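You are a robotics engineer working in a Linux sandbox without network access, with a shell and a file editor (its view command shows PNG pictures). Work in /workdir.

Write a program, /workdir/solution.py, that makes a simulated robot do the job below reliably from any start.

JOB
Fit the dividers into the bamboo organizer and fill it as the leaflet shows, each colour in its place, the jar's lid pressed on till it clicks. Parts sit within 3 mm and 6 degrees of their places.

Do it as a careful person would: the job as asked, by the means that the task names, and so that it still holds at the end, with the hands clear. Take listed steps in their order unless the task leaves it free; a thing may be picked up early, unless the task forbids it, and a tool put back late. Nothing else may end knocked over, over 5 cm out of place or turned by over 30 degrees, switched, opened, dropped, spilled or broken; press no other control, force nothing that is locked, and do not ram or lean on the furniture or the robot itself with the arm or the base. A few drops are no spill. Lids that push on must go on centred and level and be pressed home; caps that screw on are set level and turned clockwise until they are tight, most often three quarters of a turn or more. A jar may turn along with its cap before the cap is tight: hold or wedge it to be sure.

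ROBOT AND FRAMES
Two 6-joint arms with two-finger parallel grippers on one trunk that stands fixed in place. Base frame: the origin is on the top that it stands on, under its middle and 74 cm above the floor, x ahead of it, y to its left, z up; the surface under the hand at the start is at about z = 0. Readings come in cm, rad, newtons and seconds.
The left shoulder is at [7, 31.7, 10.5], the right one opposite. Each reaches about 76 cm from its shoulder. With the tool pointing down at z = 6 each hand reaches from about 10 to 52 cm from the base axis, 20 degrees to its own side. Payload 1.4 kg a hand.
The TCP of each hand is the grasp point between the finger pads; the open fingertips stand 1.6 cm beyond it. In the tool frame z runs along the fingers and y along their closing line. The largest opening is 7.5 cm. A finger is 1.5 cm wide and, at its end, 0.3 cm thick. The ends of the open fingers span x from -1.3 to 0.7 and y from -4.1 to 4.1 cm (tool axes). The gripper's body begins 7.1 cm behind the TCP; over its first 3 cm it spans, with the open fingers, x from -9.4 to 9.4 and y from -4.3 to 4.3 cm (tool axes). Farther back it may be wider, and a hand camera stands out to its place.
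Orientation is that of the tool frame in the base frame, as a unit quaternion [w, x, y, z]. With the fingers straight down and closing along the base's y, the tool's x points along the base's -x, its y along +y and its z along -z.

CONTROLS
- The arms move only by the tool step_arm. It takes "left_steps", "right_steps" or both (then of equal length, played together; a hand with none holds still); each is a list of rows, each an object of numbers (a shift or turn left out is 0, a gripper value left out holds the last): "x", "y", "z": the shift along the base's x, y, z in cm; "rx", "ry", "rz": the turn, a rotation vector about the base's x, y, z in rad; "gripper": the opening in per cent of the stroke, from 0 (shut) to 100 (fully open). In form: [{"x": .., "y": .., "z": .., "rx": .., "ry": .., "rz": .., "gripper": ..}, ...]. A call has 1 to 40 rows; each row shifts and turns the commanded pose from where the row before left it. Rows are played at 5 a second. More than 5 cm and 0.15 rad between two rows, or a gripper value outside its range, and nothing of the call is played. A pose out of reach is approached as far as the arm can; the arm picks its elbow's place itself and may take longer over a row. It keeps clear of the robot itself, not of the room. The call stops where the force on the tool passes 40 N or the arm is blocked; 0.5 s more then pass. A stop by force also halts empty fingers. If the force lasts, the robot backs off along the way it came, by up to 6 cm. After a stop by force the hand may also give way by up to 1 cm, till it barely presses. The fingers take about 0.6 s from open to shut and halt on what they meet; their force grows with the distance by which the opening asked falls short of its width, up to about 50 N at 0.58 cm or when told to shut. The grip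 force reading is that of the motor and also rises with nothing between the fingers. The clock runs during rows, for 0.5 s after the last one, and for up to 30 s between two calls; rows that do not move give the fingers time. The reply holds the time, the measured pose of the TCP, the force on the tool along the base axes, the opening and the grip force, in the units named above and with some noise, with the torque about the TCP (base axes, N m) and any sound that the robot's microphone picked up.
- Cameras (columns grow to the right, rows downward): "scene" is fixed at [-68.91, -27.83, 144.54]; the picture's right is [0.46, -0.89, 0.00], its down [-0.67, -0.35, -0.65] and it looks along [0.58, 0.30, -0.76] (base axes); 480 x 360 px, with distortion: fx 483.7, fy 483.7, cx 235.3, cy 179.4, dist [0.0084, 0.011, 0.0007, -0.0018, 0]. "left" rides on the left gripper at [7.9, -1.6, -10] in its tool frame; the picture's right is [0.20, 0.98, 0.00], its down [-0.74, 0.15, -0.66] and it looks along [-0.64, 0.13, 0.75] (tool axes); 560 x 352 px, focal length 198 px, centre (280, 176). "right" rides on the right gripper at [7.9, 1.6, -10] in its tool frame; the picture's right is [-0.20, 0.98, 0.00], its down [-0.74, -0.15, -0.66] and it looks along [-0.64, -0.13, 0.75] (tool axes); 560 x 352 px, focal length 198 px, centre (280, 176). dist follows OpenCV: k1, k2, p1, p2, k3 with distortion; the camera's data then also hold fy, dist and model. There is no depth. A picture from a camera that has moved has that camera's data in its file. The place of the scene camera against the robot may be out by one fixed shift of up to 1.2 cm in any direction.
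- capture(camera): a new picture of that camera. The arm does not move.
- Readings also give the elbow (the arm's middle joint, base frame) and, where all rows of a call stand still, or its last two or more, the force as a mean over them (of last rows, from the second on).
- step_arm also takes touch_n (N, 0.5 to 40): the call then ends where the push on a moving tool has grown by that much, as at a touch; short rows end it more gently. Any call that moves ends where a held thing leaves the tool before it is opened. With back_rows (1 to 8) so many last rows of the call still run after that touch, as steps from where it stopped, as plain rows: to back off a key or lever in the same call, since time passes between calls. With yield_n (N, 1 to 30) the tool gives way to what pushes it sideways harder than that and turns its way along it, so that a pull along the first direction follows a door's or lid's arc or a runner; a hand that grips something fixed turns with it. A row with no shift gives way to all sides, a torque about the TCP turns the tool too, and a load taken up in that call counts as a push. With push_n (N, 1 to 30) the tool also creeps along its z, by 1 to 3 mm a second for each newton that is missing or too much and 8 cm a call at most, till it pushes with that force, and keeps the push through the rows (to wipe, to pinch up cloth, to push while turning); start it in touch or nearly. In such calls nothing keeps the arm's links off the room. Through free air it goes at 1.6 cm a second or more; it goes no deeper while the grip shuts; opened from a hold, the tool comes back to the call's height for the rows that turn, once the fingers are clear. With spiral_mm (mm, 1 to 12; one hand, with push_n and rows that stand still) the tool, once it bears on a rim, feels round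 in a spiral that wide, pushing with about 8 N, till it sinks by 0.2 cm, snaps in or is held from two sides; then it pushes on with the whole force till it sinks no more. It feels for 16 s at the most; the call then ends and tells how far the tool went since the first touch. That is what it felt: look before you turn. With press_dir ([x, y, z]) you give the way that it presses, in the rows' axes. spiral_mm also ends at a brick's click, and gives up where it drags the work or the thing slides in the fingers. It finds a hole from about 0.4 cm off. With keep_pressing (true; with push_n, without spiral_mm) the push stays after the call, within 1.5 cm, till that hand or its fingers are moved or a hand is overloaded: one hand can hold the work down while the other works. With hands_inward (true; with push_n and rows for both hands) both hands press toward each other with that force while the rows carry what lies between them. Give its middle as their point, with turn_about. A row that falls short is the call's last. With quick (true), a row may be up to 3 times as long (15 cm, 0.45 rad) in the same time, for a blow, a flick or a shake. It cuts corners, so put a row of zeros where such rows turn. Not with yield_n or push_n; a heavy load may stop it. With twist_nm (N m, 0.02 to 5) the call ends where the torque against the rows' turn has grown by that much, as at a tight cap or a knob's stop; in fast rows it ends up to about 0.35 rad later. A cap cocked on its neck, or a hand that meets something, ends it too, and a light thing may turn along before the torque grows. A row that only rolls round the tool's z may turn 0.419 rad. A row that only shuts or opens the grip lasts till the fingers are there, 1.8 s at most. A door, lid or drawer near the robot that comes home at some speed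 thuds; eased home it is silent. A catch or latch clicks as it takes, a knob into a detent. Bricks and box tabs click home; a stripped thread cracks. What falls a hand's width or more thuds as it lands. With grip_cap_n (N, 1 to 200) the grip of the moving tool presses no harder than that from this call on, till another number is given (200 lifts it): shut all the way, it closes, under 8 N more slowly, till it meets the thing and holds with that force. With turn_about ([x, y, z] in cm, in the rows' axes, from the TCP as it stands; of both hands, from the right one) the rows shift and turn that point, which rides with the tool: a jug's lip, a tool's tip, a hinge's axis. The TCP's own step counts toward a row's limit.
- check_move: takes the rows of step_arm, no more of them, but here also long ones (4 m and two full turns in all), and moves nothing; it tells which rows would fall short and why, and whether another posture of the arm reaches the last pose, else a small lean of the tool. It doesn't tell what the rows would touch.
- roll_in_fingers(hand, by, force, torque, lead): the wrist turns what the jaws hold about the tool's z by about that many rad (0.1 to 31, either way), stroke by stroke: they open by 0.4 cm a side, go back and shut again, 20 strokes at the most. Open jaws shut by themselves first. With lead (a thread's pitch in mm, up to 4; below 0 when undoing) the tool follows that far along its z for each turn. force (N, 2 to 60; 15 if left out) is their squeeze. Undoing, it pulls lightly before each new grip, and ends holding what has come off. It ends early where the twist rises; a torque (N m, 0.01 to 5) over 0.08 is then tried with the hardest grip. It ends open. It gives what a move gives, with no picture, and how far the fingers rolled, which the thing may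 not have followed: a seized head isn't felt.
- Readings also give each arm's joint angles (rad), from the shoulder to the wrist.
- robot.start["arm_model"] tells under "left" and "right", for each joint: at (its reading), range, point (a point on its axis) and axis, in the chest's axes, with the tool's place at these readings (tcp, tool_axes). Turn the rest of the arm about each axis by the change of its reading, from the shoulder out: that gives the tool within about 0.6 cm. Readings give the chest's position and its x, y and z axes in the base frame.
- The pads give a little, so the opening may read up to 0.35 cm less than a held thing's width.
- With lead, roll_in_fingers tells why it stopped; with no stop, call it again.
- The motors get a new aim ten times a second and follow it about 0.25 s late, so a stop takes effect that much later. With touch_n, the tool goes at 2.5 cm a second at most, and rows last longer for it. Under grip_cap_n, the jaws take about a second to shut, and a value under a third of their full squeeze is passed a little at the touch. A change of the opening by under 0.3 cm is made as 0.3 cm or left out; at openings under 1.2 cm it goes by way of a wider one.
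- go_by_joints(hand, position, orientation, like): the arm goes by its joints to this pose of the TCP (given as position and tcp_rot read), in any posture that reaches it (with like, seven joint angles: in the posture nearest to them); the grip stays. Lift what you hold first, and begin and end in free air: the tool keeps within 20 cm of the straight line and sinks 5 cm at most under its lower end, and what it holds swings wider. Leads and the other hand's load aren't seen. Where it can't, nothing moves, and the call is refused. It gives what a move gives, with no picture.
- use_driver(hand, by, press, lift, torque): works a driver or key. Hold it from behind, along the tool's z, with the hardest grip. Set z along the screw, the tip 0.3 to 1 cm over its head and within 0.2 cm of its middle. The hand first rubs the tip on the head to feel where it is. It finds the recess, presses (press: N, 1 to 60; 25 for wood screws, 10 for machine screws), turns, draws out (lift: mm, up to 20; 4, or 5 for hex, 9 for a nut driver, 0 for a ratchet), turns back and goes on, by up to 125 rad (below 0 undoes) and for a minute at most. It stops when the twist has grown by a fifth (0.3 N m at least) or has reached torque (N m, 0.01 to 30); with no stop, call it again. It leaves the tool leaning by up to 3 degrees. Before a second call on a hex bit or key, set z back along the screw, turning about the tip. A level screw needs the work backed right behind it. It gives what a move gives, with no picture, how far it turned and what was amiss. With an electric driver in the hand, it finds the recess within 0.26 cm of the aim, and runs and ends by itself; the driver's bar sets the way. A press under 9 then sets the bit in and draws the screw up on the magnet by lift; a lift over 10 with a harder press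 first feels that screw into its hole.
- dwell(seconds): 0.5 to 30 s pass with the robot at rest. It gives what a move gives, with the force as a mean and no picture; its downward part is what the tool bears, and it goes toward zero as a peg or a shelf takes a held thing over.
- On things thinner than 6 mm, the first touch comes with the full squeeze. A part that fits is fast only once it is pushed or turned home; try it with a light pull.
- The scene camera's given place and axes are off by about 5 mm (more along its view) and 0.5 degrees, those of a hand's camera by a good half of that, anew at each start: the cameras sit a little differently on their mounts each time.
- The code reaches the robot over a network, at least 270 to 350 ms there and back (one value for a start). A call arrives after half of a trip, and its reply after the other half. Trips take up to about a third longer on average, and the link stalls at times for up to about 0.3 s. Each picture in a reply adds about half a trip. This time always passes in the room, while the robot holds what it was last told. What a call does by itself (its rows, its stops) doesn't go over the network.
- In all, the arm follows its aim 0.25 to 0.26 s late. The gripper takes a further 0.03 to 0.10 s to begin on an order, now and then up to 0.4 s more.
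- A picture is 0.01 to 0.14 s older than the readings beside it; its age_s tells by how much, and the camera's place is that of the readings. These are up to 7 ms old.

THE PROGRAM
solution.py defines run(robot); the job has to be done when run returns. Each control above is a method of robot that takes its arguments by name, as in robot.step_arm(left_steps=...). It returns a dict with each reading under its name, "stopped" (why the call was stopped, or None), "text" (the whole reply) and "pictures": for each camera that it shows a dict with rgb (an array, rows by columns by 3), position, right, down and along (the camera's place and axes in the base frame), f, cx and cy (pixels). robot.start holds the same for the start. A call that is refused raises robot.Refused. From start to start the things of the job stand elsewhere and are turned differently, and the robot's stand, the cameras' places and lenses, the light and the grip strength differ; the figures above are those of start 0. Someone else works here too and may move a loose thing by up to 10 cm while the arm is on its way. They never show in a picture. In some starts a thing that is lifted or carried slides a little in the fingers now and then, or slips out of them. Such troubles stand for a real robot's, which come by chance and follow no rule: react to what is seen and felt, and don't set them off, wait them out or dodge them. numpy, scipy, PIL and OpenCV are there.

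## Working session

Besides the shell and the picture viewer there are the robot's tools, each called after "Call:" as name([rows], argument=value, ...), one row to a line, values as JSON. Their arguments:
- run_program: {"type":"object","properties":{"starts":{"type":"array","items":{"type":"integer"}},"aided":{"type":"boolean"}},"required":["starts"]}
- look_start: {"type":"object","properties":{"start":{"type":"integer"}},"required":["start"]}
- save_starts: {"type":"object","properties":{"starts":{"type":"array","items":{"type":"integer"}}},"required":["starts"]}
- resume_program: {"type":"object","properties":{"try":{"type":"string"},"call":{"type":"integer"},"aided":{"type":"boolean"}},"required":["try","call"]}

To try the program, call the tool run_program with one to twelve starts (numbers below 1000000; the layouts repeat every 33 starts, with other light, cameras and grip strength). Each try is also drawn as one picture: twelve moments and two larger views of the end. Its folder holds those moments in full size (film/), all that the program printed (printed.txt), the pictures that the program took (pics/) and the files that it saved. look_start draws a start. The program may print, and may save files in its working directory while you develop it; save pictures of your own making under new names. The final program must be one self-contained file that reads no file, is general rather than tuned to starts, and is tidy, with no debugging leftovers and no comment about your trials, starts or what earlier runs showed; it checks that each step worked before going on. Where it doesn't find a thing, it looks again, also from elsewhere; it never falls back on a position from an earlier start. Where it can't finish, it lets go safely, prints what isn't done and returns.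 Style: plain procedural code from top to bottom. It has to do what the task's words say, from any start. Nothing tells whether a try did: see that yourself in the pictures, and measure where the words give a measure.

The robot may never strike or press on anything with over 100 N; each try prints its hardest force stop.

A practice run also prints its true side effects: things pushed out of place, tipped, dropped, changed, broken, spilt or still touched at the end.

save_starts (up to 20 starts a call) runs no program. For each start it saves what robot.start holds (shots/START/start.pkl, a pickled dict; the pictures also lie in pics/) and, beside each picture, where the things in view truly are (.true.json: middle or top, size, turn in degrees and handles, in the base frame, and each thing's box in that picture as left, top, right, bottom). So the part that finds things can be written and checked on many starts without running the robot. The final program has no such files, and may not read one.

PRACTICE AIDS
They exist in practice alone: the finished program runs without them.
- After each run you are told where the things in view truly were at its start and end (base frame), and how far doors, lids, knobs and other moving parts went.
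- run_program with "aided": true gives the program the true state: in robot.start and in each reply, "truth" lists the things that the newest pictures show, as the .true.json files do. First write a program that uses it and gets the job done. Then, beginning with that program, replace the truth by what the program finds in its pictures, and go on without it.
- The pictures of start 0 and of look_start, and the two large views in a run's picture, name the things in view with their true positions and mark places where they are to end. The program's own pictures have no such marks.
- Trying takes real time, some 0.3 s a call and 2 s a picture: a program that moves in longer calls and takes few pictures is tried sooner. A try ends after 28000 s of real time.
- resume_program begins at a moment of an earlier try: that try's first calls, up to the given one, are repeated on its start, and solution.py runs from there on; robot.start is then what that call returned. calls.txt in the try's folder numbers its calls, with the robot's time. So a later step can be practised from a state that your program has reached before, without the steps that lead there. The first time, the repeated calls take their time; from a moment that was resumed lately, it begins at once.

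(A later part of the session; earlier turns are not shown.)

```bash
cd /workdir; cat src/g_moves.py src/i_put.py
```

```text
# ---------------------------------------------------------------- moves

STROKE = 7.5


def row_of(step):
    return dict(zip(('x', 'y', 'z', 'rx', 'ry', 'rz'), step.tolist()))


def play(aims):
    """Lead the commanded pose through these readings."""
    rows = []
    for step in map(difference, [S.aim, *aims], aims):
        count = int(max(norm(step[:3]) / 4.5, norm(step[3:]) / 0.14)) + 1
        rows += [row_of(step / count)] * count
    S.aim = aims[-1]
    for first in range(0, len(rows), 40):
        send(rows[first:first + 40])


def send(rows, **options):
    note_reply(S.robot.step_arm(left_steps=rows, **options))
    if S.reply['stopped'] or 'out of reach' in S.reply['text']:
        S.aim = S.reading
        raise Trouble(f"the arm stopped: {S.reply['stopped'] or 'out of reach'}")
    if S.held and not still_holds():
        raise Trouble(f'the {S.held} slipped out')


def still_holds():
    return S.opening > 0.32 * S.width


def eased(count):
    """Shares of a way that starts and ends gently."""
    return (1 - np.cos(np.linspace(0, np.pi, int(count) + 2)[1:])) / 2


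def reading_for(tool):
    joints, room = joints_reaching(tool)
    if np.min(room) < -0.01:
        raise NoWay('a pose is out of reach')
    return links_of(joints)[-1]


def robot_allows(aims, first):
    """Ask the robot if it keeps clear of itself at these readings, from the first one that counts."""
    rows = [row_of(step) for step in map(difference, [S.aim, *aims], aims)]
    text = S.robot.check_move(left_steps=rows)['text']
    return 'would meet' not in text or int(re.findall(r'\d+', text.split('(')[0])[-1]) <= first


def clear_of_body(tools):
    """Tell if the robot allows these tool poses, and the lowest of them with a little to spare."""
    lowest = tools[tools[:, 2, 3].argmin()]
    towards = [0.6 * unit(centre - lowest[:2, 3]) for centre in (ARM_BASE, np.zeros(2))]
    joints = joints_reaching(np.array([*tools, *[pose(*shift, -0.35) @ lowest for shift in towards]]))[0]
    return robot_allows(links_of(np.vstack([np.linspace(joints_for(S.aim), joints[0], 9)[1:], joints[1:]]))[-1], 7)


def slide(goal, pace=1.0):
    """Move the tool straight to a pose, by about the pace in cm a row."""
    aim = reading_for(goal)
    step = difference(S.aim, aim)
    play([shifted(S.aim, share * step) for share in eased(apart(S.aim, aim) / pace)])


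def travel(goal):
    """Move the tool to a pose, on a way that keeps clear of everything."""
    for detour in (False, False, True, True, True):
        way = way_to(goal, detour)
        if way is None:
            continue
        way[0] = joints_for(S.aim)
        aims = []
        for a, b in zip(way, way[1:]):
            count = max(abs(b - a) @ [45, 35, 25, 20, 18, 8] / 3.5, abs(b - a).max() / 0.07)
            aims += [links_of(a + share * (b - a))[-1] for share in eased((1.5 if S.held else 1) * count + 1)]
        if robot_allows(aims[::-1 - len(aims) // 40][::-1], 1):
            break
    else:
        raise NoWay('there is no free way')
    play(aims)
    if norm(difference(S.reading, S.aim)[:3]) > 0.7 and norm(S.reply['left_contact_force']) > 12:
        raise Trouble('the hand is blocked')
    S.aim = shifted(S.aim, 0.3 * difference(S.aim, S.reading))


def nudge(step):
    """Move the commanded pose on by a small shift and turn."""
    play([shifted(S.aim, share * step) for share in eased(norm(step * [1, 1, 1, 12, 12, 12]) / 0.8)])


def settle(goal, tolerance):
    """Correct the tool's pose by the readings until it is within the tolerance."""
    for _ in range(4):
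        step = difference(S.reading, reading_for(goal))
        if norm(step * [1, 1, 0.6, 4, 4, 6]) < tolerance:
            return
        nudge(step)


def set_opening(opening):
    send([{'gripper': float(np.clip(100 * opening / STROKE, 0, 100))}], grip_cap_n=200)


def take_picture():
    return S.robot.capture(camera='left')['pictures']['left']


def look(*closely):
    """Take a picture and learn from it. Its view has the names of the things that were seen."""
    if S.held:
        loosen(S.held, [0.03, 0.005, 0.03, 0.001, 0.01, 0.001], relative('hand', S.held))
    view = make_view(take_picture())
    observe(view, closely)
    return view


def around(radius, azimuth, height, tilt):
    """A tool pose given around the arm's base."""
    x, y = ARM_BASE + radius * np.array([np.cos(azimuth), np.sin(azimuth)])
    return tool_pose(x, y, height, azimuth, tilt)


def look_at(point, heading, *closely, tilt=12 * DEG):
    """Go to where the camera sees this point, about along the heading, and look."""
    headings, tilts, heights = combinations(heading + np.arange(-120, 121, 15) * DEG,
                                            np.arange(0, 49, 8) * DEG, [11, 13, 15, 17])
    tools = tool_pose(0, 0, heights, headings, tilts)
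    eyes, rays = (tools @ S.mount)[:, :3, 3], tools[:, :3, :3] @ [-0.33, 0.05, 0.94]
    tools[:, :2, 3] += point[:2] - (eyes + rays * (point[2] - eyes[:, 2:]) / rays[:, 2:])[:, :2]
    costs = strain(tools) + 3 * abs(headings - heading) + 4 * abs(tilts - tilt) + 0.3 * abs(heights - 13)
    costs[clearance(tools, moving_balls(), obstacles(S.held) + ['body zone']) < 1.5] = np.inf
    if not np.isfinite(costs.min()):
        raise NoWay('a place cannot be looked at')
    travel(tools[costs.argmin()])
    return look(*closely)


# ---------------------------------------------------------------- putting parts in

# A divider's stance: the depths of its leading and its other end under the rim, and its shift lengthwise.
HOVERING = np.array([-0.35, -1.75, -0.19])
# Offsets from the seat at which a part is tried, one after the other.
TRIAL_OFFSETS = pose([0, -0.1, 0.1, 0.2, -0.2, -0.1, 0.1], [0, 0.1, -0.12, 0.2, -0.2, 0, 0.3])


def tool_over_seat(name, offset):
    """The tool's pose that holds the part at this offset from its seat."""
    return seat_of(name) @ offset @ S.turn @ relative('hand', name)


def off_seat(name):
    """The part's shift and turn away from its seat, along the seat's axes."""
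    offsets = inverse(seat_of(name)) @ place_of(name) @ inverse(PARTS[name].turns)
    offset = to_twist(offsets[np.trace(offsets, axis1=1, axis2=2).argmax()])
    return offset * [1, 1, 1, 1, 1, len(PARTS[name].turns) <= 2]


def turn_on_seat(name):
    return pose(yaw=yaw_of(inverse(seat_of(name)) @ place_of(name)))


def slanted(name, stances):
    """A divider's offsets from its seat in these stances."""
    leading, other, along = stances.T
    return pose(along, 0, PARTS[name].entry - (leading + other) / 2,
                pitch=(leading - other) / (2 * SHAPES[name].half[0]))


def stance_of(name):
    along, _, height, _, pitch, _ = off_seat(name)
    slant = pitch * SHAPES[name].half[0]
    return np.array([PARTS[name].entry - height + slant, PARTS[name].entry - height - slant, along])


def wiggle(rows, size):
    """Offsets that sweep to and fro: lengthwise, crosswise and about the upright axis."""
    phase = S.random.uniform(0, 100) + np.arange(rows)
    size = size * np.minimum(1, np.arange(rows)[::-1] / 2)
    return pose(size * np.sin(0.8 * phase), size * np.sin(1.13 * phase), 0, 0.08 * size * np.sin(0.61 * phase))


def choose_turn(name):
    """Choose which way round the held part goes in. A divider that has swung too far is levelled first."""
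    item = PARTS[name]
    tools = seat_of(name) @ item.turns @ relative('hand', name)
    costs = cost_of_grips(tools, item.entry + 1.2, loose_for(item.width), obstacles(name))
    if costs.min() > 8 and name in DIVIDERS and norm(difference(S.grip, relative('hand', name))[3:]) > 7 * DEG:
        level(name)
        tools = seat_of(name) @ item.turns @ relative('hand', name)
        costs = cost_of_grips(tools, item.entry + 1.2, loose_for(item.width), obstacles(name))
    if not np.isfinite(costs.min()):
        gaps = clearance(tools, hand_balls(S.opening), obstacles(name))
        costs = np.where(gaps > -0.15, effort(tools, item.entry + 1.2) - 10 * gaps, np.inf)
    if not np.isfinite(costs.min()):
        raise NoWay(f'the {name} cannot be put in as it is held')
    S.turn = item.turns[(costs + 0.02 * apart(place_of('hand'), tools)).argmin()]


def line_up(name, offset):
    """Bring the held part to just over its way in, guided by the camera."""
    item = PARTS[name]
    start = offset @ (slanted(name, HOVERING) if name in DIVIDERS else pose(z=item.entry + 0.3))
    for height, tolerance in ((0.3, 0.2), (0, 0.1), (0, 0.07)):
        look(item.home)
        goal = tool_over_seat(name, raised(start, height))
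        if S.lost & {name, item.home, 'organizer'} or apart(place_of('hand'), goal) > 4:
            raise Trouble(f'the {name} or its place has moved')
        settle(goal, tolerance)
    TRACE('over', name, off_seat(name), None)


def take_stance(name, offset, stance, rows, sweep=0.0):
    """Lead a divider to a stance, with a sideways sweep of its other end. Gives the stance that it reaches."""
    shares = np.arange(1, rows + 1) / rows
    wave = sweep * np.sin(2 * np.pi * shares) / 2
    offsets = offset @ slanted(name, S.stance + shares[:, None] * (np.array(stance) - S.stance))
    aims = reading_for(tool_over_seat(name, offsets @ pose(y=wave, yaw=-wave / SHAPES[name].half[0])))
    play(list(pose(*S.trail) @ aims))
    S.stance = np.array(stance)
    TRACE('start', name, off_seat(name), np.r_[stance_of(name), S.reply['left_contact_force']])
    return stance_of(name)


def start_in_grooves(name, offset):
    """Lower one end of a divider into its groove, push it home and let the other follow. Tells if it did.

    If an end catches, the next try starts that much farther from it.
    """
    S.stance, S.trail = HOVERING, difference(S.reading, S.aim)[:3]
    for depth in (0.2, 0.33, 0.46):
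        take_stance(name, offset, HOVERING + [depth, depth, 0], 1)
        S.trail[:2] = difference(S.reading, S.aim)[:2]
    take_stance(name, offset, (0.6, -0.8, -0.15), 4)
    take_stance(name, offset, (0.65, -0.6, 0.25), 3)
    if take_stance(name, offset, (0.8, 0.45, 0.45), 10, 0.15)[:2].sum() < 0.5 and push() > 3:
        S.lead = max(S.lead - 0.14, -0.35)
        return False
    take_stance(name, offset, (1.3, 1.35, 0.4), 8, 0.3)
    # The organizer slides along with the divider, and an end that catches turns it in the fingers.
    loosen_on_table('organizer', 0.25, 0.015)
    loosen(name, [0.05, 0.005, 0.05, 0.001, 0.07, 0.001], relative('hand', name) @ PADS)
    look('organizer')
    TRACE('started', name, off_seat(name), stance_of(name))
    leading, other, _ = stance_of(name)
    if min(leading, other) < 0.36:
        S.lead = np.clip(S.lead + (0.08 if leading > other else -0.14), -0.35, 0.25)
        return False
    hold_to(name, 'organizer', PARTS[name].place @ pose(0.05, 0, off_seat(name)[2]), [0.1, 0.1, 9, 9, 9, 0.01])
    return True


def push():
    return S.reply['left_contact_force'][2]


def lower(name, offset, bottom):
    """Lower the part with a light push, wiggling it where it catches. Tells if it got down."""
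    aim = height = lowest = off_seat(name)[2]
    stalls, free = 0, np.clip(push(), -1, 1)
    while stalls < 5:
        tight = stalls > 0 or name in DIVIDERS[2:] and 1.7 < height < 2.9
        before, aim = aim, max(aim - (0.3 if tight else 0.55), height - (0.45 if stalls % 2 else 0.75), bottom - 0.3)
        rows, size = (10, 0.1 + 0.07 * stalls) if tight else (3, 0)
        offsets = offset @ pose(z=np.linspace(before, aim, rows + 1)[1:]) @ wiggle(rows, size)
        play(list(reading_for(tool_over_seat(name, offsets))))
        height = off_seat(name)[2]
        TRACE('lower', name, np.array([aim, height, stalls]), np.array(S.reply['left_contact_force']))
        if height < bottom + (0.25 if push() - free > 4 else 0.15):
            return True
        stalls = stalls + 1 if push() - free > 4 or height > lowest - 0.12 else 0
        lowest = min(lowest, height)
    return False


def press_down(limit, way):
    """Lower the held part by this way, or until it snaps or pushes back this hard. Tells if it snapped."""
    free, lowest = np.clip(push(), -1, 1), S.reading[2, 3] - way
    for _ in range(int(way / 0.14) + 8):
        play([raised(S.aim, -0.07), raised(S.aim, -0.14)])
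        TRACE('press', '', S.reading[2, 3] - lowest, np.array(S.reply['left_contact_force']))
        snapped = 'snap' in S.reply['text'] or 'click' in S.reply['text']
        if snapped or push() - free > limit or S.reading[2, 3] < lowest:
            break
    if push() - free > 6:
        play([raised(S.aim, S.reading[2, 3] + 0.1 - S.aim[2, 3])])
    return snapped


def move_to_middle(name):
    """Move the held part, and what it sits in, to the middle of its place in the organizer."""
    item = PARTS[name]
    place = item.place if item.home == 'organizer' else PARTS[item.home].place @ item.place
    for _ in range(6):
        miss = (place_of('organizer') @ place - place_of(name))[:2, 3]
        TRACE('middle', name, miss, S.reply['left_contact_force'])
        if norm(miss) < 0.05:
            return
        nudge(np.r_[miss, 0, 0, 0, 0])


def touch_down(name):
    """Bring the held part, which hangs over its seat, down to it. The lid is pressed on."""
    home = PARTS[name].home
    look(home)
    settle(tool_over_seat(name, pose(z=0.9 if name == 'lid' else 0.15)), 0.09)
    if name == 'lid':
        S.snapped = press_down(34, off_seat(name)[2] + 0.3)
        loosen_on_table('jar', 0.2, 0.01)
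        allow_for_moving('lid')
    look(home)
    if name == 'lid' and S.snapped:
        hold_to('lid', 'jar', PARTS['lid'].place, [0.03, 0.03, 9, 9, 9, 9])
    move_to_middle(name)


def leave_in_place(name):
    item = PARTS[name]
    let_go()
    set_frame(name, item.home, item.place, np.repeat([0.2, 0.02], 3))
    loosen_on_table('organizer', 0.1, 0.01)
    if item.home != 'organizer':
        loosen_on_table(item.home, 0.2, 0.02)
    S.fallen.discard(name)


def goes_in(name, offset):
    """Try the held part at this offset from its seat. If it catches, lift it out again."""
    item = PARTS[name]
    if name in DIVIDERS:
        offset = pose(S.lead, offset[1, 3])
    line_up(name, offset)
    if name in DIVIDERS:
        inside = start_in_grooves(name, offset) and lower(name, np.eye(4), 0)
    else:
        inside = lower(name, offset, 1.1 if name == 'lid' else 0.7)
    if not inside:
        TRACE('caught', name, off_seat(name), None)
        slide(raised(place_of('hand'), item.entry + 1.3 - off_seat(name)[2]), 0.4)
        allow_for_moving(name)
        loosen_on_table('organizer', 0.2, 0.02)
    return inside


def put_in(name):
    """Put the held part onto its seat and let go of it."""
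    S.lead = 0
    for count, offset in enumerate(TRIAL_OFFSETS):
        if count and (count % 3 == 0 or name not in look().seen):
            # The part's outline shows better over the place where it was taken.
            with suppress(NoWay):
                travel(raised(S.taken_from, 3.5) @ relative('hand', name))
                allow_for_moving(name)
                look()
        choose_turn(name)
        travel(tool_over_seat(name, pose(z=PARTS[name].entry + 1.2)))
        if goes_in(name, offset):
            break
    else:
        raise Trouble(f'the {name} does not go in')
    if name not in DIVIDERS:
        touch_down(name)
    leave_in_place(name)


def centre(name):
    """Grip a part that stands in its cell and slide it to the middle. A closed jar is held by its lid."""
    item = handle = PARTS[name]
    grips = item.grips
    if 'lid' in riding_with(name)[1:]:
        handle = PARTS['lid']
        grips = handle.place @ handle.grips
    costs = cost_of_grips(place_of(name) @ grips, 0.4, narrow_for(handle.width), obstacles()) + handle.costs[:, None]
    grasp(name, grips[cheapest_grip(name, grips, costs)], 0.15, handle.width)
    S.turn = turn_on_seat(name)
    if name == 'stand':
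        S.turn = item.turns[apart(S.turn, item.turns).argmin()]
    touch_down(name)
    leave_in_place(name)
```

```bash
cd /workdir; cat src/k_fallen.py src/y_survey.py src/z_run.py
```

```text
# ---------------------------------------------------------------- finding fallen parts

def is_there(name):
    return name in S.known and name not in S.lost


def filling(name):
    """Points all through a thing, counted from its middle, and their colours."""
    model = SHAPES[name]
    points = model.half * np.random.default_rng(0).uniform(-1, 1, (600, 3))
    heights = ((points + model.middle) @ model.planes[..., :3].transpose(0, 2, 1) + model.planes[:, None, :, 3]).max(-1)
    inside = np.flatnonzero(heights.min(0) < 0)[:160]
    return points[inside], model.colours[heights.argmin(0)[inside]]


def weigh_evidence(view, name):
    """Add to a view how far off the known things are at each pixel, and its votes for a part's colours."""
    recall(view)
    height, width = view.clear.shape
    pixels = np.dstack(np.meshgrid(np.arange(1.5, width, 4), np.arange(1.5, height, 4)))
    view.depth, known = (np.float32(found).reshape(pixels.shape[:2]).repeat(4, 0).repeat(4, 1)
                         for found in cast(rays_through(view, pixels.reshape(-1, 2)), S.known)[:2])
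    view.to_camera, view.votes = inverse(place_of('camera')), {}
    for colour in set(SHAPES[name].colours):
        vote = cv2.blur(2 * view.likely[colour] / (view.likely.sum(0) + 0.3) - 1, (4, 4))
        view.votes[colour] = view.clear * np.minimum(vote, known != colour)
    if name == 'jar':
        # In the shade its mouth is not white, but it is never green like its bottom.
        view.votes[WHITE] = -2 * view.votes[COLOUR_NAMES.index('green')]
    return view


def votes_at(view, pixels, colours):
    return sum(sample(vote, pixels) * (colours == colour) for colour, vote in view.votes.items())


def support(views, points, colours):
    """How much the views speak for these colours at these points. Hidden points get no votes."""
    total = 0
    for view in views:
        seen = carry(view.to_camera, points)
        pixels = project(view, seen)
        total += votes_at(view, pixels, colours) * (sample(view.depth, pixels) > seen[..., 2].clip(3) - 0.2)
    return total


def sighting(views, name, near):
    """The point round this one at which the views best show a part's colour, and how well."""
    steps = np.arange(-24, 24.1, 0.75)
    offsets = np.stack(np.meshgrid(steps, steps, [0.3, 1.5, 3, 5, 7]), -1)
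    points = offsets + near * [1, 1, 0]
    votes = support(views, points, np.bincount(filling(name)[1]).argmax())
    votes = cv2.blur(np.float32(votes), (2, 2)) - 0.008 * norm(offsets * [1, 1, 3])
    votes[inland(points) < -10] = -1
    return points.reshape(-1, 3)[votes.argmax()], votes.max()


def refined(views, name, place):
    """The pose near this one at which a part's edges fit the views, their share found and further votes for it."""
    points = filling(name)[0] + SHAPES[name].middle
    for spread in (0.5, 0.2):
        set_frame(name, None, place, EXACT)
        loosen(name, np.repeat([spread, spread / 4], 3), pose(*SHAPES[name].middle))
        information, pull, shares, votes = inverse(uncertainty(name)), np.zeros(6), [], 0
        for view in views:
            recall(view)
            result = fit(view, [name])
            if agrees(result, -1):
                information, pull = information + result.information, pull + result.information @ result.twist
                shares.append(result.share)
                votes += result.creases * (name == 'stand')
            pixels = project(view, carry(relative(name, 'camera'), points))
            votes += votes_at(view, pixels, cast(rays_through(view, pixels), S.known + [name])[1]).mean()
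        place = place @ from_twist(np.linalg.solve(information, pull))
    return place, np.sum(shares) / max(len(shares), 2), votes / len(views)


def ways_to_rest(name):
    """Poses in which a part rests on the table with its middle over the origin: upright first, upside down last."""
    quarters = [(0, 0), (1, 0), (2, 0)] if len(PARTS[name].turns) > 2 else [(0, 0), (0, 1), (0, -1), (0, 2)]
    if name == 'stand':
        quarters[1:1] = [(1, 0), (-1, 0)]
    turns = pose(0, 0, 0, 0, *np.pi / 2 * np.array(quarters).T)
    return pose(z=abs(turns[:, 2, :3]) @ SHAPES[name].half) @ turns @ pose(*-SHAPES[name].middle)


def poses_in(views, name, near):
    """Poses near a point in which a part would fill the patches of its colours: resting on the table, or anyhow."""
    (points, colours), middle = filling(name), SHAPES[name].middle
    size = SHAPES[name].half.max() / 2 + 0.5

    def best_of(poses, seed, spread, count):
        stages = [(width, int(count * share)) for width, share in ((0.8, 5), (0.35, 3), (0.2, 2), (0.1, 1), (0.04, 1))]
        best, _ = best_draw(lambda draws: support(views, carry(poses(draws), points + middle), colours).mean(-1),
                            [seed], spread, stages)
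        return poses(best[None])[0]

    def anyhow(draws):
        places = pose(*draws[:, :3].T)
        places[:, :3, :3] = Rotation.from_rotvec(draws[:, 3:]).as_matrix()
        return places @ pose(*-middle)

    places = [best_of(lambda draws: pose(*draws[:, :2].T, 0, draws[:, 2]) @ way, [*near[:2], 0], [size, size, 2], 250)
              for way in ways_to_rest(name)]
    places += list(best_of(anyhow, [*near, 0, 0, 0], np.repeat([size, 1.6], 3), 1000) @
                   pose(*middle, roll=[0, np.pi]) @ pose(*-middle))
    if name in DIVIDERS or name == 'stand':
        return places + [place @ pose(yaw=np.pi) for place in places if name in DIVIDERS] + [
            place @ pose(*middle, pitch=np.pi) @ pose(*-middle) for place in places if abs(place[2, 2]) < 0.7]
    axes = np.array(places)[:, :3, 2]
    return list(pose(*np.array(places)[:, :3, 3].T, np.arctan2(axes[:, 1], axes[:, 0]), np.arccos(axes[:, 2].clip(-1, 1))))


def locate(name, view, near):
    """If a view shows a part's colour near this point, look from several sides and measure how it lies."""
    S.known = [other for other in S.known if other != name]
    views = [weigh_evidence(view, name)]
    for aside in (-0.9, 0.9, 0, None):
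        near, strength = sighting(views[-3:], name, near)
        TRACE('sighting', name, near, strength)
        if strength < 0.35 or is_there(name):
            return
        if aside is not None:
            with suppress(NoWay):
                view = look_at(near, polar(pose(*near))[1] + aside, tilt=(12 + 18 * abs(aside)) * DEG)
                views.append(weigh_evidence(view, name))
    views = views[-3:]
    likely = [place for place in (S.taken_from, seat_of(name)) if norm(place[:3, 3] - near) < 12]
    found = [refined(views, name, place) for place in [*poses_in(views, name, near), *likely]]
    place, share, votes = max(found, key=lambda match: match[1] + match[2])
    TRACE('located', name, place, [match[1:] for match in found])
    set_frame(name, None, place, np.repeat([0.25, 0.05], 3))
    if share > 0.62:
        S.known.append(name)
        S.lost.discard(name)
        for view in views:
            recall(view)
            follow(view, name)
        if near_seat(name):
            attach(name, PARTS[name].home)
        elif over_organizer(name):
            attach(name, 'organizer')
    note_reply(S.reply)


def search_for(name):
    """Look for a lost thing round its last place, and then all over the table."""
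    radius, azimuth, _ = polar(place_of(name))
    spots = [(radius, azimuth, 0), (radius - 7, azimuth + 6 / radius, -0.5), (radius - 7, azimuth - 6 / radius, 0.5),
             (radius + 7, azimuth, 0)] + [(r + 6, a * DEG, 0) for r, a, _, _ in NEAR_LOOKS + FAR_LOOKS]
    for radius, azimuth, aside in spots:
        if is_there(name):
            return
        with suppress(NoWay):
            point = about_base(radius, azimuth, 0)[:3, 3]
            view = look_at(point, azimuth + aside, name)
            if name in PARTS and not is_there(name) and riding_with(name) == [name]:
                locate(name, view, point)
    if not is_there(name):
        raise NotFound(f'the {name} was not found')


# ---------------------------------------------------------------- setting parts down and standing them up

def rests_for(name):
    """Poses in which a part can stand or lie on the freest spots of the table."""
    radius, azimuth = combinations([20, 25, 30, 36, 42], np.arange(-88, 41, 4) * DEG)
    spots = about_base(radius, azimuth, 0)
    room = inland(spots[:, :3, 3]) + 3
    for other in obstacles(name):
        local = carry(inverse(place_of(other)), spots[:, :3, 3]) - SHAPES[other].middle
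        room = np.minimum(room, norm((abs(local) - SHAPES[other].half).clip(0)[:, :2]))
    spots = spots.reshape(5, -1, 4, 4)[range(5), room.reshape(5, -1).argmax(1)]
    ways = ways_to_rest(name)[:1 if name in DIVIDERS else -1]
    rests = (spots[:, None, None] @ pose(yaw=np.arange(12) * 30 * DEG)[:, None] @ ways).reshape(-1, 4, 4)
    return rests[clearance(raised(rests, 1), skin_of(name, name), obstacles(name)) > 0.9]


def slots_for(name):
    return place_of('rack') @ pose(0, SLOTS[name], SLOT_FLOOR, [0, np.pi])


def best_rest(name, rests, costs, held):
    """The rest that costs least for a part that is held at this pose of the hand against it."""
    costs = costs + cost_of_grips(rests @ held, 2.2, loose_for(S.width), obstacles(name))
    if not np.isfinite(costs.min(initial=np.inf)):
        raise NoWay(f'the {name} cannot be set down as it is held')
    return rests[costs.argmin()]


def set_down(name, rests, costs):
    """Set the held part down in the rest that costs least, and let go of it."""
    base, entry = ('rack', 1.2) if name in DIVIDERS else (None, 0)
    rest = best_rest(name, rests, costs, relative('hand', name))
    travel(raised(rest, 2.2) @ relative('hand', name))
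    rest = inverse(place_of(base)) @ rest
    for offset in TRIAL_OFFSETS:
        for height in (0.9, 0.4):
            look()
            settle(raised(place_of(base) @ rest @ offset, entry + height) @ relative('hand', name), 0.08)
        press_down(3, entry + 0.55)
        if relative(name, base)[2, 3] < rest[2, 3] + 0.6:
            break
    else:
        raise Trouble(f'the {name} cannot be set down')
    let_go()
    set_frame(name, base, rest, np.repeat([0.15, 0.02], 3))
    if stands_upright(name):
        S.fallen.discard(name)
    look(name)


def put_aside(name):
    """Put the held part down safely: a divider into the rack, another part on the table."""
    rests = slots_for(name) if name in DIVIDERS else rests_for(name)
    set_down(name, rests, 30 * (rests[:, 2, 2] < 0.9) + 0.05 * apart(place_of(name), rests))


def level(name):
    """Turn a divider that has swung in the fingers back, by lowering it onto the table."""
    swung = relative('hand', name)
    upright = pose(*carry(swung, PADS[:3, 3])[0]) @ pose(*-carry(S.grip, PADS[:3, 3])[0]) @ S.grip
    tool = best_rest(name, rests_for(name), 0, upright) @ upright
    depth = -carry(tool @ inverse(swung), SHAPES[name].corners)[:, 2].min()
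    travel(raised(tool, depth + 1.5))
    slide(raised(tool, 0.4), 0.25)
    press_down(12, 0.6)
    set_frame(name, 'hand', inverse(upright), EXACT)
    allow_for_moving(name)
    slide(raised(tool, 2.2), 0.5)
    look()


def stands_upright(name):
    return place_of(name)[2, 2] > 0.98


def odd_grips(name):
    """Grips on a part from all sides, in sets: its width there, the grips and their costs."""
    model, width = SHAPES[name], PARTS[name].width
    if name in DIVIDERS:
        holds = [(width, pose(np.linspace(-0.8, 0.8, 7) * model.half[0], 0, 3.0), 180)]
    elif name == 'stand':
        holds = [(width, pose([-4.2, 0, 4.2, -4.2, 0, 4.2], 0, [1, 1, 1, 4.4, 4.4, 4.4]), 180),
                 (5.4, pose([-4.6, -1.7, 1.7, 4.6], 0, 2.7, roll=np.pi / 2), 180)]
    elif name in POLISHES:
        holds = [(width, pose(z=[5.9]), 105), (3.3, pose(z=[1.9]), 180)]
    else:
        holds = [(width, pose(z=[0.7] if name == 'lid' else [5.3, 3.5, 1.7]), 180)]
    for width, spots, swing in holds:
        spot, heading, tilt, back = combinations(range(len(spots)), [0, np.pi], np.arange(-swing, swing + 1, 10) * DEG,
                                                 [0, 0.45])
        grips = spots[spot] @ grip_at(0, 0, 0, heading, tilt) @ pose(z=-back)
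        fits = carry(inverse(grips), model.corners)[..., 2].min(1) > -6.3
        yield width, grips[fits], (0.5 * norm(spots[spot, :3, 3] - model.middle) + 3 * back)[fits]


def shift(name, away_from=None):
    """Take a part as it lies and set it down upright, or else in a way from which that can be done."""
    turns, sets = PARTS[name].turns, list(odd_grips(name))
    rests = slots_for(name) if name in DIVIDERS else rests_for(name)
    reaching = np.hstack([costs + cost_of_grips(rests[:, None] @ grips, 2.2, narrow_for(width), obstacles(name))
                          for width, grips, costs in sets])
    to_go = np.where(rests[:, 2, 2] > 0.9, 0.05 * apart(place_of(name), rests), np.inf)
    for _ in range(3):
        to_go = np.minimum(to_go, (reaching + (reaching + to_go[:, None]).min(0, initial=np.inf)).min(1) + 8)
    if away_from:
        to_go[norm(rests[:, :2, 3] - place_of(away_from)[:2, 3]) < 15] = np.inf
    taking = np.vstack([cost_of_taking(name, turns @ grips[:, None], narrow_for(width)) for width, grips, _ in sets])
    grips = turns @ np.vstack([grips for _, grips, _ in sets])[:, None]
    row, turn = cheapest_grip(name, grips, taking + (reaching + to_go[:, None]).min(0, initial=np.inf)[:, None])
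    grasp(name, grips[row, turn], lift_for(name), [width for width, some, _ in sets for _ in some][row])
    set_down(name, rests @ inverse(turns[turn]), to_go)


def clear_round(name):
    """Move the nearest loose part away from one that cannot be gripped."""
    middle = carry(place_of(name), SHAPES[name].middle)[0]
    gaps = {other: norm(place_of(other)[:3, 3] - middle) for other in PARTS
            if other != name and is_there(other) and S.frames[other].parent is None}
    for other in sorted(gaps, key=gaps.get):
        with suppress(NoGrip):
            if gaps[other] < 14:
                return shift(other, name)
    raise NoGrip(f'there is no grip for the {name}')


# ---------------------------------------------------------------- the survey

# Poses for looking round: radius and azimuth about the arm's base, height and tilt.
NEAR_LOOKS = [(27, 25, 17, 22), (27, -10, 17, 22), (23, -20, 15, 6), (27, -45, 17, 22), (23, -50, 15, 6),
              (22, -80, 15, 6), (16, -70, 14.5, 0), (16, -25, 14.5, 0), (23, 10, 15, 6)]
FAR_LOOKS = [(42, 12, 15, 30), (44, -14, 15, 34), (38, -35, 15, 22), (36, -58, 15, 22), (30, -78, 15, 15)]


def go_and_look_from(radius, azimuth, height, tilt):
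    travel(around(radius, azimuth * DEG, height, tilt * DEG))
    return take_picture()


def missing():
    return [name for name in LOOSE_THINGS if name not in S.known or name in S.lost]


def survey():
    """Look over the table and find everything on it."""
    pictures = [go_and_look_from(*place) for place in NEAR_LOOKS]
    S.table_colour = colour_of_table(pictures)
    views = [make_view(pictures[k]) for k in (2, 8, 1, 0, 3, 4, 5, 7, 6)]
    for view in views[:3]:
        fit_fingers(view)
    for view in views[:5]:
        observe(view, sought=['organizer'])
    for place in FAR_LOOKS:
        if 'organizer' not in S.known:
            views.insert(0, make_view(go_and_look_from(*place)))
            observe(views[0], sought=['organizer'])
    if 'organizer' not in S.known:
        raise NotFound('the organizer was not found')
    find_leaflet(views[:-2])
    turn_organizer_right(views[:4])
    for view in views:
        observe(view)
    note_reply(S.reply)
    radius, azimuth, _ = polar(place_of('organizer'))
    closer = [look_at(about_base(radius, azimuth + aside, 0)[:3, 3] + [0, 0, 3], azimuth + aside, tilt=28 * DEG)
              for aside in (8 * DEG, -8 * DEG)]
    turn_organizer_right(closer)
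    if 'leaflet' in S.known:
        radius, azimuth, _ = polar(place_of('leaflet'))
        closer.append(look_at(about_base(min(radius - 6, 50), azimuth, 0)[:3, 3], azimuth, tilt=28 * DEG))
    find_leaflet(closer + views[:-2])
    for view in closer:
        observe(view)
    for place in FAR_LOOKS:
        if missing():
            observe(make_view(go_and_look_from(*place)))
    S.table = known_table()


# ---------------------------------------------------------------- the job

def error_of(name):
    """How far a part is from its seat: sideways, and up or down at its worst corner."""
    offset = off_seat(name)
    return norm(offset[:2]), abs(offset[2]) + abs(offset[3:5]) @ SHAPES[name].half[1::-1]


def near_seat(name):
    aside, height = error_of(name)
    return name != S.held and aside < 0.9 and height < (0.7 if name == 'lid' else 0.35)


def sits_well(name, tolerance):
    TRACE('sits', name, off_seat(name), name in S.lost)
    centred = name not in LOOSE_IN_CELLS or error_of(name)[0] < tolerance
    return is_there(name) and near_seat(name) and centred and (name != 'lid' or S.snapped)


def inspect(name):
    """Measure a part in its place. One that is loose in its cell is looked at from several sides."""
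    item, seat = PARTS[name], seat_of(name)
    azimuth = polar(seat)[1]
    if name in DIVIDERS:
        headings = azimuth + wrap(yaw_of(seat) + np.array([-2.2, -0.9, 0.9, 2.2]) - azimuth)
        headings, seen = sorted(headings, key=lambda heading: abs(heading - azimuth))[:3], 0
    else:
        headings, seen = azimuth + np.array([0.7, -0.7, 0]), int(name in look(item.home, name).seen)
    for heading in headings:
        if seen < (3 if name in LOOSE_IN_CELLS else 1):
            with suppress(NoWay):
                seen += name in look_at(seat[:3, 3] + [0, 0, 4], heading, name).seen
    if not seen:
        S.lost.add(name)
    elif near_seat(name) and name != 'lid':
        # Knowing that it stands on its floor makes the measurement of its place sharper.
        hold_to(name, item.home, item.place @ turn_on_seat(name), [9, 9, 0.01, 0.002, 0.002, 9])


def recover():
    """After a trouble, see what the fingers still hold and take the hand clear."""
    name, S.held = S.held, None
    send([{}] * 3)
    if name and still_holds():
        S.held = name
    elif name:
        TRACE('dropped', name, place_of('hand')[:3, 3], None)
        for part in riding_with(name)[::-1]:
            attach(part, None)
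            S.known.remove(part)
        if name not in ('stand', 'lid'):
            S.fallen.add(name)
        set_opening(wide_for(S.width))
    with suppress(Trouble):
        if S.held:
            slide(raised(place_of('hand'), lift_for(name)), 0.5)
        elif name:
            slide(place_of('hand') @ pose(z=-2), 0.6)
            slide(raised(place_of('hand'), max(10 - place_of('hand')[2, 3], 0)))
        elif clearance(place_of('hand')[None], hand_balls(S.opening), obstacles() + ['body zone'])[0] < 1:
            slide(place_of('hand') @ BACK, 0.6)
    look()


def pick_up(name):
    """Take a part so that it can be put in. If that needs it, first move the part or what is in the way."""
    for attempt in range(7):
        if stands_upright(name) or name in DIVIDERS:
            with suppress(NoGrip):
                return grasp(name, choose_grip(name), lift_for(name))
        can_be_taken = np.isfinite(cost_of_usual_grips(name).min())
        if can_be_taken and stands_upright(name) and attempt % 2 == 0:
            make_way_for(name)
        elif not can_be_taken and S.frames[name].parent == 'rack' and attempt == 0:
            drag('rack', cost_of_emptying)
        else:
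            try:
                shift(name)
            except NoGrip:
                clear_round(name)
    raise NoGrip(f'there is no grip for the {name}')


def see_to(name):
    """Get a part into its place, trying again when something goes wrong. Tells if it is there."""
    taken_in_try, S.tried = 0, []
    for tries, tolerance in enumerate(np.linspace(0.17, 0.26, 10)):
        try:
            for needed in ('organizer', PARTS[name].home, S.frames[name].parent, name):
                if needed not in (None, 'hand', S.held):
                    search_for(needed)
            if S.held and tries > taken_in_try + 1:
                put_aside(name)
            if not near_seat(name):
                if not S.held:
                    taken_in_try = tries
                    pick_up(name)
                put_in(name)
            elif tries and not sits_well(name, tolerance):
                centre(name)
            inspect(name)
            if sits_well(name, tolerance):
                return True
        except NotFound as trouble:
            print(f'Stopped: {trouble}.')
            break
        except Trouble as trouble:
            TRACE('trouble', name, trouble, None)
            recover()
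    return sits_well(name, np.inf)


def prepare():
    """Find everything, and bring the organizer and the rack within reach."""
    survey()
    TRACE('snap', 'survey', missing(), None)
    for _ in range(6):
        try:
            search_for('organizer')
            search_for('rack')
            arrange()
            middle = place_of('organizer')[:3, 3] + [0, 0, 3]
            if not turn_organizer_right([look_at(middle, polar(pose(*middle))[1], tilt=24 * DEG)], 1.08):
                TRACE('snap', 'arranged', None, None)
                return
        except NotFound:
            raise
        except Trouble as trouble:
            TRACE('trouble', 'arrange', trouble, None)
            recover()


def out_of_place():
    """Look over the filled organizer. Gives the things in it that do not sit well."""
    azimuth, things = polar(place_of('organizer'))[1], [name for name in PARTS if name not in DIVIDERS]
    for name in LOOSE_IN_CELLS:
        loosen_on_table(name, 0.06, 0.01)
    for aside in (-0.5, 0.5):
        with suppress(NoWay):
            look_at(place_of('organizer')[:3, 3] + [0, 0, 5], azimuth + aside, *things, tilt=24 * DEG)
    return [name for name in things if not sits_well(name, 0.26)]


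def leave():
    """Put down what the hand still holds, and take it clear of everything."""
    if S.held:
        with suppress(Trouble):
            put_aside(S.held)
    if S.held:
        with suppress(Trouble):
            press_down(3, lowest_point(S.held))
        with suppress(Trouble):
            let_go()
    for azimuth in (-40, 0, -70):
        with suppress(Trouble):
            return travel(around(24, azimuth * DEG, 17, 0.3))


def run(robot):
    S.robot = robot
    start_estimates(robot.start)
    # The stand and the jar are measured again once they have taken the lipsticks and the lid.
    to_do = [*DIVIDERS, *POLISHES, 'stand', *LIPSTICKS, 'stand', 'jar', 'lid', 'jar']
    try:
        prepare()
        for _ in range(3):
            while to_do and see_to(to_do[0]):
                TRACE('snap', to_do[0], True, None)
                to_do.pop(0)
            if to_do:
                break
            to_do = out_of_place()
            if not to_do:
                break
    except (Trouble, robot.Refused) as trouble:
        TRACE('trouble', 'run', trouble, None)
        print(f'Stopped: {trouble}.')
    with suppress(robot.Refused):
        leave()
    print('Not done: ' + ', '.join(dict.fromkeys(to_do)) + '.' if to_do else 'All parts are in place.')
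```

```bash
cd /workdir; cat src/d_vision.py | sed -n 120,259p; cat tools/devrun.py; cat solution.py; cat tools/ed.py
```

```text
    points, tangents, seen, pixels = points[keep], tangents[keep], seen[keep], pixels[keep]

    along = unit(project(view, seen + 0.01 * tangents @ to_camera[:3, :3].T) - pixels)
    normals = along[:, ::-1] * [1, -1]
    sides = np.vstack([pixels - 0.02 * normals, pixels + 0.02 * normals])
    depth, colour, face = (np.array(np.split(found, 2))
                           for found in cast(rays_through(view, sides), {*S.known, *names}))
    miss = np.abs(depth - seen[:, 2])
    flip = np.where(miss.max(0) < 0.08, colour[1] > colour[0], miss[1] < miss[0])
    normals[flip] *= -1
    colour[:, flip] = colour[::-1, flip]
    crease = ((face[0] * face[1]).sum(-1) < 0.85) | (miss.max(0) > 0.3)
    shows = (miss.min(0) < 0.08) & (depth.min(0) > seen[:, 2] - 0.08) & (
        (colour[0] != colour[1]) | crease & (colour[0] != BLACK))

    slope = np.zeros((len(points), 2, 3))
    slope[:, 0, 0] = slope[:, 1, 1] = 1
    slope[:, :, 2] = -seen[:, :2] / seen[:, 2:]
    slope = view.focal / seen[:, 2, None, None] * slope @ to_camera[:3, :3]
    motion = np.concatenate([slope, np.cross(points[:, None], slope)], -1)
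    return SimpleNamespace(points=points[shows], pixels=pixels[shows], normals=normals[shows],
                           inner=colour[0, shows], outer=colour[1, shows], motion=motion[shows])


def edges_after(view, names, twist):
    """The visible edges if these things were moved together by the first one's twist."""
    move = place_of(names[0]) @ from_twist(twist) @ inverse(place_of(names[0]))
    before = {name: S.frames[name].local for name in names if S.frames[name].parent not in names}
    for name, local in before.items():
        S.frames[name].local = local @ inverse(place_of(name)) @ move @ place_of(name)
    edges = visible_edges(view, names)
    for name, local in before.items():
        S.frames[name].local = local
    return edges


def colour_share(view, inner, outer):
    """How likely each pixel is to show one colour rather than the other or the background."""
    if (inner, outer) not in view.shares:
        rivals = {outer, BLACK} if inner == WHITE else {outer, TABLE, WHITE, BLACK} - {inner}
        total = view.likely[inner] + sum(view.likely[rival] for rival in rivals) + 0.3
        view.shares[inner, outer] = view.likely[inner] / total
    return view.shares[inner, outer]


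def colour_step(view, edges, pixels, reach):
    """How clearly each edge's own colour ends at these pixels, from -1 to 1."""
    step = np.zeros(pixels.shape[:-1], np.float32)
    for inner, outer in set(zip(edges.inner, edges.outer)):
        own = (edges.inner == inner) & (edges.outer == outer)
        share, offset = colour_share(view, inner, outer), reach * edges.normals[own]
        step[:, own] = sample(share, pixels[:, own] - offset) - sample(share, pixels[:, own] + offset)
    return step


def search_outline(view, edges, prior):
    """The twist, among those that the prior allows, that best fits the colours' outline."""
    outline = np.flatnonzero(edges.inner != edges.outer)
    outline = outline[::1 + len(outline) // 200]
    edges = SimpleNamespace(**{key: value[outline] for key, value in vars(edges).items()})
    metric = np.einsum('nik,nil->kl', edges.motion, edges.motion) / len(outline)
    random = np.random.default_rng(0)
    best = np.zeros((1, 6))
    for size in (40, 10, 6, 3):
        spread = np.linalg.cholesky(inverse(inverse(2 * prior) + metric / size ** 2))
        draws = np.vstack([best, np.resize(best, (600, 6)) + random.normal(size=(600, 6)) @ spread.T])
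        pixels = edges.pixels + np.einsum('nik,mk->mni', edges.motion, draws, optimize=True)
        clear = sample(view.clear, pixels)
        step = sum(colour_step(view, edges, pixels, reach) for reach in (2, 4, 7)) / 3
        score = (step * clear + 0.15 * (1 - clear)).mean(1)
        best = draws[np.argsort(0.004 * (draws @ inverse(prior) * draws).sum(1) - score)[:6]]
    return best[0]


def edge_peaks(view, edges, reach):
    """The clearest steps in the picture along each edge's normal: where, and how clear."""
    steps = np.arange(-reach - 0.5, reach + 0.6, 0.5)
    pixels = edges.pixels + steps[:, None, None] * edges.normals
    along = edges.normals[:, ::-1] * [1, -1]
    slope = sum(sample(view.slopes[k], pixels + side * along) * edges.normals[:, k, None]
                for k in (0, 1) for side in (-1, 0, 1)) / 3
    strength = norm(slope) * (sample(view.clear, pixels) > 0.99)
    fitting = np.where(edges.inner == edges.outer, 0.6,
                       0.3 + np.clip(colour_step(view, edges, pixels, 2), -0.25, 0.7))
    before, at, after = strength[:-2], strength[1:-1], strength[2:]
    clearness = fitting[1:-1] * at ** 2 / (at ** 2 + 0.025 ** 2) * ((at >= before) & (at > after))
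    offsets = steps[1:-1, None] + 0.25 * (after - before) / np.maximum(2 * at - before - after, 1e-9)
    order = np.argsort(-clearness, 0)[:4]
    return np.take_along_axis(offsets, order, 0), np.take_along_axis(clearness, order, 0)


def pull_to_peaks(rows, offsets, clearness, prior, twists, scales):
    """Let each twist settle on the peaks. Gives the best one with its normal equations."""
    for scale in scales:
        left = offsets - (twists @ rows.T)[:, None]
        near = clearness * np.exp(-0.5 * np.minimum(np.square(left / scale), 50))
        total = near.sum(1) + 0.08
        information = np.einsum('mn,nk,nl->mkl', EDGE_WEIGHT * near.sum(1) / total / scale ** 2,
                                rows, rows, optimize=True)
        pull = EDGE_WEIGHT * (near * offsets).sum(1) / total / scale ** 2 @ rows
        score = EDGE_WEIGHT * np.log(total).sum(1) - 0.5 * (twists @ inverse(prior) * twists).sum(1)
        twists = np.linalg.solve(information + inverse(prior), pull[..., None])[..., 0]
    k = score.argmax()
    return twists[k], information[k], pull[k], near[k].max(0), score[k] + 1.5 * EDGE_WEIGHT * len(rows)


def fit(view, names):
    """Fit these things, as one rigid body, to the picture. The estimates stay as they are.

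    Gives the twist of the first thing, its information matrix, how unlikely it was, the
    evidence for it, the shares of the outline and of the creases that were found, their
    sum and the outline's length in pixels. Gives None if too little shows.
    """
    prior = uncertainty(names[0], 'camera') + 1e-10 * np.eye(6)
    twist, random = np.zeros(6), np.random.default_rng(0)
    edges = visible_edges(view, names)
    if len(edges.points) < 10:
        return None
    doubt = np.sqrt(np.einsum('nik,kl,nil->n', edges.motion, prior, edges.motion).mean())
    if doubt > 4 and (edges.inner != edges.outer).sum() >= 8:
        twist = search_outline(view, edges, prior)
    for reach, starts in [(12, 60)] * int(doubt > 2) + [(6, 30), (2.5, 1)]:
        if twist.any():
            edges = edges_after(view, names, twist)
        if len(edges.points) < 10:
            return None
        offsets, clearness = edge_peaks(view, edges, reach)
        rows = np.einsum('ni,nik->nk', edges.normals, edges.motion)
        spread = inverse(inverse(2 * prior) + rows.T @ rows / len(rows) / (reach / 5) ** 2)
        twists = twist + random.normal(size=(starts, 6)) @ np.linalg.cholesky(spread).T
        twists[0] = twist
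        scales = np.geomspace(max(reach / 4, 1), 0.7, 7)
        twist, information, pull, found, score = pull_to_peaks(rows, offsets + rows @ twist, clearness,
                                                               prior, twists, scales)
    outline = edges.inner != edges.outer
    share, creases = ((found[kind] > 0.1).sum() / max(kind.sum(), 1) for kind in (outline, ~outline))
    return SimpleNamespace(twist=np.linalg.solve(information + 1e-4 * inverse(prior), pull),
                           information=information, length=3 * outline.sum(), score=score,
                           surprise=twist @ np.linalg.solve(prior, twist),
                           share=share, creases=creases, quality=share + creases)
"""dev harness: counts calls, logs to log.txt, stores snapshots"""
import sys,pickle,os,time,traceback,copy; sys.path.insert(0,'/workdir'); sys.path.insert(0,'/workdir/tools')
os.environ['OMP_NUM_THREADS']='1'
import main as M
from main import *
np.set_printoptions(precision=2,suppress=True,linewidth=200)
D=SimpleNamespace(n=0,looks=0,truth=None,t0=time.time())
def log(*a):
    with open('log.txt','a') as f: print('%4d'%D.n,*a,file=f)
def snapshot():
    return {k:v for k,v in vars(S).items() if k not in('robot','reply')}|{'reply':{k:v for k,v in S.reply.items() if k!='pictures'},'calls':D.n,'looks':D.looks}
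def save(tag): pickle.dump(snapshot(),open(f'snap_{tag}.pkl','wb')); log('SNAP',tag)
def restore(path):
    d=pickle.load(open(path,'rb')); D.n=d.pop('calls'); D.looks=d.pop('looks'); vars(S).update(d)
class Wrap:
    def __init__(s,r): s.r=r; s.start=r.start; s.Refused=r.Refused
    def step_arm(s,**k):
        D.n+=1; r=s.r.step_arm(**k)
        if r['stopped']: log('STOP',r['stopped'])
        if 'heard' in r['text']: log('SOUND',r.get('heard'))
        return r
    def check_move(s,**k):
        D.n+=1; r=s.r.check_move(**k)
        if 'every row' not in r['text']: log('check',r['text'][28:110])
        return r
    def capture(s,**k):
        D.n+=1; r=s.r.capture(**k); D.truth=r.get('truth'); D.looks+=1
        if D.truth: watch(D.truth)
        if k['camera']=='left':
            d=snapshot(); d['covariance']=d['covariance']; p=dict(r['pictures']['left'])
            pickle.dump((d,p,D.truth),open('look_%04d.pkl'%D.n,'wb'))
        return r
def pol(T):
    o=T[:2,3]-ARM_BASE; az=np.arctan2(o[1],o[0]); return 'r%.0f az%.0f h%.0f'%(norm(o),az/DEG,wrap(yaw_of(T)+np.pi-az)/DEG)
def tilt(G): return np.arctan2(G[:2,2]@-G[:2,0],-G[2,2]*norm(G[:2,0]))/DEG
def trace(k,name,a,b):
    if k=='grip': log('grip',name,'cost %.1f'%a,b[:3,3],'tilt %.0f'%tilt(b))
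    elif k=='handle': log('handle',name,np.array(a),b[:3,3],'tilt %.0f'%tilt(b))
    elif k=='way': log('way',name,a,pol(b[0]),'->',pol(b[-1]))
    elif k in('over','start','started'): log(k,name,deg(a),b)
    elif k=='snap': log('RESULT',name,a); save(name.replace(' ','_'))
    elif k=='flip': log('flip',np.array(name))
    elif k in SHAPES or k=='fingers': pass
    elif k=='follow':
        if a and a.share<0.6: log('weak',name,'%.2f len %d'%(a.share,a.length))
    elif k=='found':
        if a[:3,3].any(): log('FOUND',name,a[:3,3],'->',place_of(name)[:3,3])
    elif k=='located': log(k,name,a[:3,3],'axis',a[:3,2],np.array(b).ravel())
    elif k=='middle': log(k,name,a,b)
    elif k=='press': log(k,'%.2f'%a,b)
    elif k=='sits': log('SITS',name,deg(a),'LOST' if b else '')
    elif k=='trouble': log('TROUBLE',name,a,'at',[f.name for f in traceback.extract_tb(a.__traceback__)][1:])
    else: log(k,name,a,b)
M.TRACE=trace
def begin(robot,snap=None):
    S.robot=Wrap(robot)
    if snap: restore(snap)
    else: start_estimates(robot.start)
def deg(t): return np.r_[t[:3],t[3:]/DEG]
def status(name):
    log('  off',deg(off_seat(name)),'lag',difference(S.aim,S.reading)[:3],'F',np.array(S.reply['left_contact_force']),'op %.2f'%S.opening,'inhand',deg(to_twist(inverse(D.grip)@relative(name,'hand'))) if S.held else '')
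def begin_at(robot,run,call,closely=()):
    """resume right after the capture of a look"""
    d,p,tr=pickle.load(open(f'/workdir/runs/{run}/look_{call:04d}.pkl','rb')); D.n=d.pop('calls'); D.looks=d.pop('looks'); vars(S).update(d)
    S.robot=SimpleNamespace(capture=lambda camera:{'pictures':{'left':p}}); look(*closely); S.robot=Wrap(robot)

NAMES={'organizer':'bamboo organizer','stand':'lipstick stand','jar':'cotton swab jar','lid':'jar lid'}
def true_name(n): return NAMES.get(n) or (' '.join(n.split()[-2:]).replace('polish','nail polish'))
D.seen={}; D.hand=None
def watch(truth):
    """log true disturbances: things that moved on the table, parts that slid in the fingers"""
    for t in truth:
        n=t['name']
        if 'divider' in n or 'centre' not in t: continue
        c=np.array(t['centre']); old=D.seen.get(n); D.seen[n]=(c,t['tilt'])
        mine=[k for k in SHAPES if true_name(k)==n]
        if old and not(mine and S.frames[mine[0]].parent) and (norm(c-old[0])>0.7 or abs(t['tilt']-old[1])>10): log('TRUE moved',n,old[0],'->',c,'tilt',t['tilt'])
    if S.held in PARTS and S.frames[S.held].parent=='hand':
        n=S.held; c=(place_of(n)@pose(z=SHAPES[n].half[2]))[:3,3]; ts=[t for t in truth if t['name']==true_name(n)]
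        if ts:
            t=min(ts,key=lambda t:norm(t['centre']-c)); e=t['centre']-c; et=t['tilt']-np.arccos(min(1,place_of(n)[2,2]))/DEG
            if abs(e[2])>0.35 or abs(et)>4: log('TRUE inhand',n,e,'tilt',t['tilt'],'(%.0f)'%et,'op',S.opening)

def final(robot):
    tr=(robot.capture(camera='scene').get('truth') or [])
    o=[t for t in tr if t['name']=='bamboo organizer']
    if not o: return
    O=pose(*o[0]['centre'][:2],0,o[0]['yaw']*DEG); out=[]
    for n,p in PARTS.items():
        P=O@(p.place if p.home=='organizer' else PARTS[p.home].place@p.place); c=carry(P,SHAPES[n].middle)[0]
        ts=[t for t in tr if t['name']==true_name(n)]
        if not ts: out.append(n[:3]+':?'); continue
        t=min(ts,key=lambda t:norm(t['centre']-c)); e=t['centre']-c
        if norm(e[:2])>0.19 or abs(e[2])>0.7 or t['tilt']>3: out.append('%s:%.2f/%.1f/%.0f'%(n[:3],norm(e[:2]),e[2],t['tilt']))
    log('FINAL',*out)
def run(robot):
    r=robot.start
    print(r['left_position'],r['left_contact_force'],r['left_opening'],r['left_gripper_force'])
    def show():
        tr=robot.capture(camera='left').get('truth') or []
        print([(t['centre'],t['yaw'],t['tilt']) for t in tr if 'divider' in t['name']])
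    show()
def sub(p,old,new,count=1):
    p='/workdir/src/'+p.removesuffix('.py')+'.py'; s=open(p).read(); assert s.count(old)>=1,('NOT FOUND',old[:60]); assert count!=1 or s.count(old)==1,('MANY',old[:60]); open(p,'w').write(s.replace(old,new))
def fn(p,name,new):
    """replace a top-level function"""
    import re
    p='/workdir/src/'+p.removesuffix('.py')+'.py'; s=open(p).read(); m=re.search(r'^def %s\(.*?(?=^\S|\Z)'%name,s[:],re.S|re.M)
    a=s.index('def %s('%name); b=re.search(r'\n\n\n(?=\S)',s[a:]); b=a+b.start()+1 if b else len(s)
    open(p,'w').write(s[:a]+new.strip('\n')+'\n'+s[b:] if new.strip() else s[:a]+s[b+2:])
```

```bash
cd /workdir; ls runs | tail -12; sed -n 88,100p runs/032_start55/calls.txt | cut -c1-400
```

```text
031_start74
031_start75
031_start76
031_start80
031_start82
032_start113
032_start115
032_start37
032_start55
032_start68
032_start85
033_start55
88 154.9 s step_arm
89 156.0 s step_arm
90 157.1 s step_arm
91 159.3 s step_arm
92 159.8 s capture
93 161.8 s step_arm
94 163.0 s step_arm
95 169.7 s step_arm
96 174.0 s step_arm
97 175.7 s step_arm
98 177.9 s step_arm
99 178.3 s capture
100 181.3 s check_move
```

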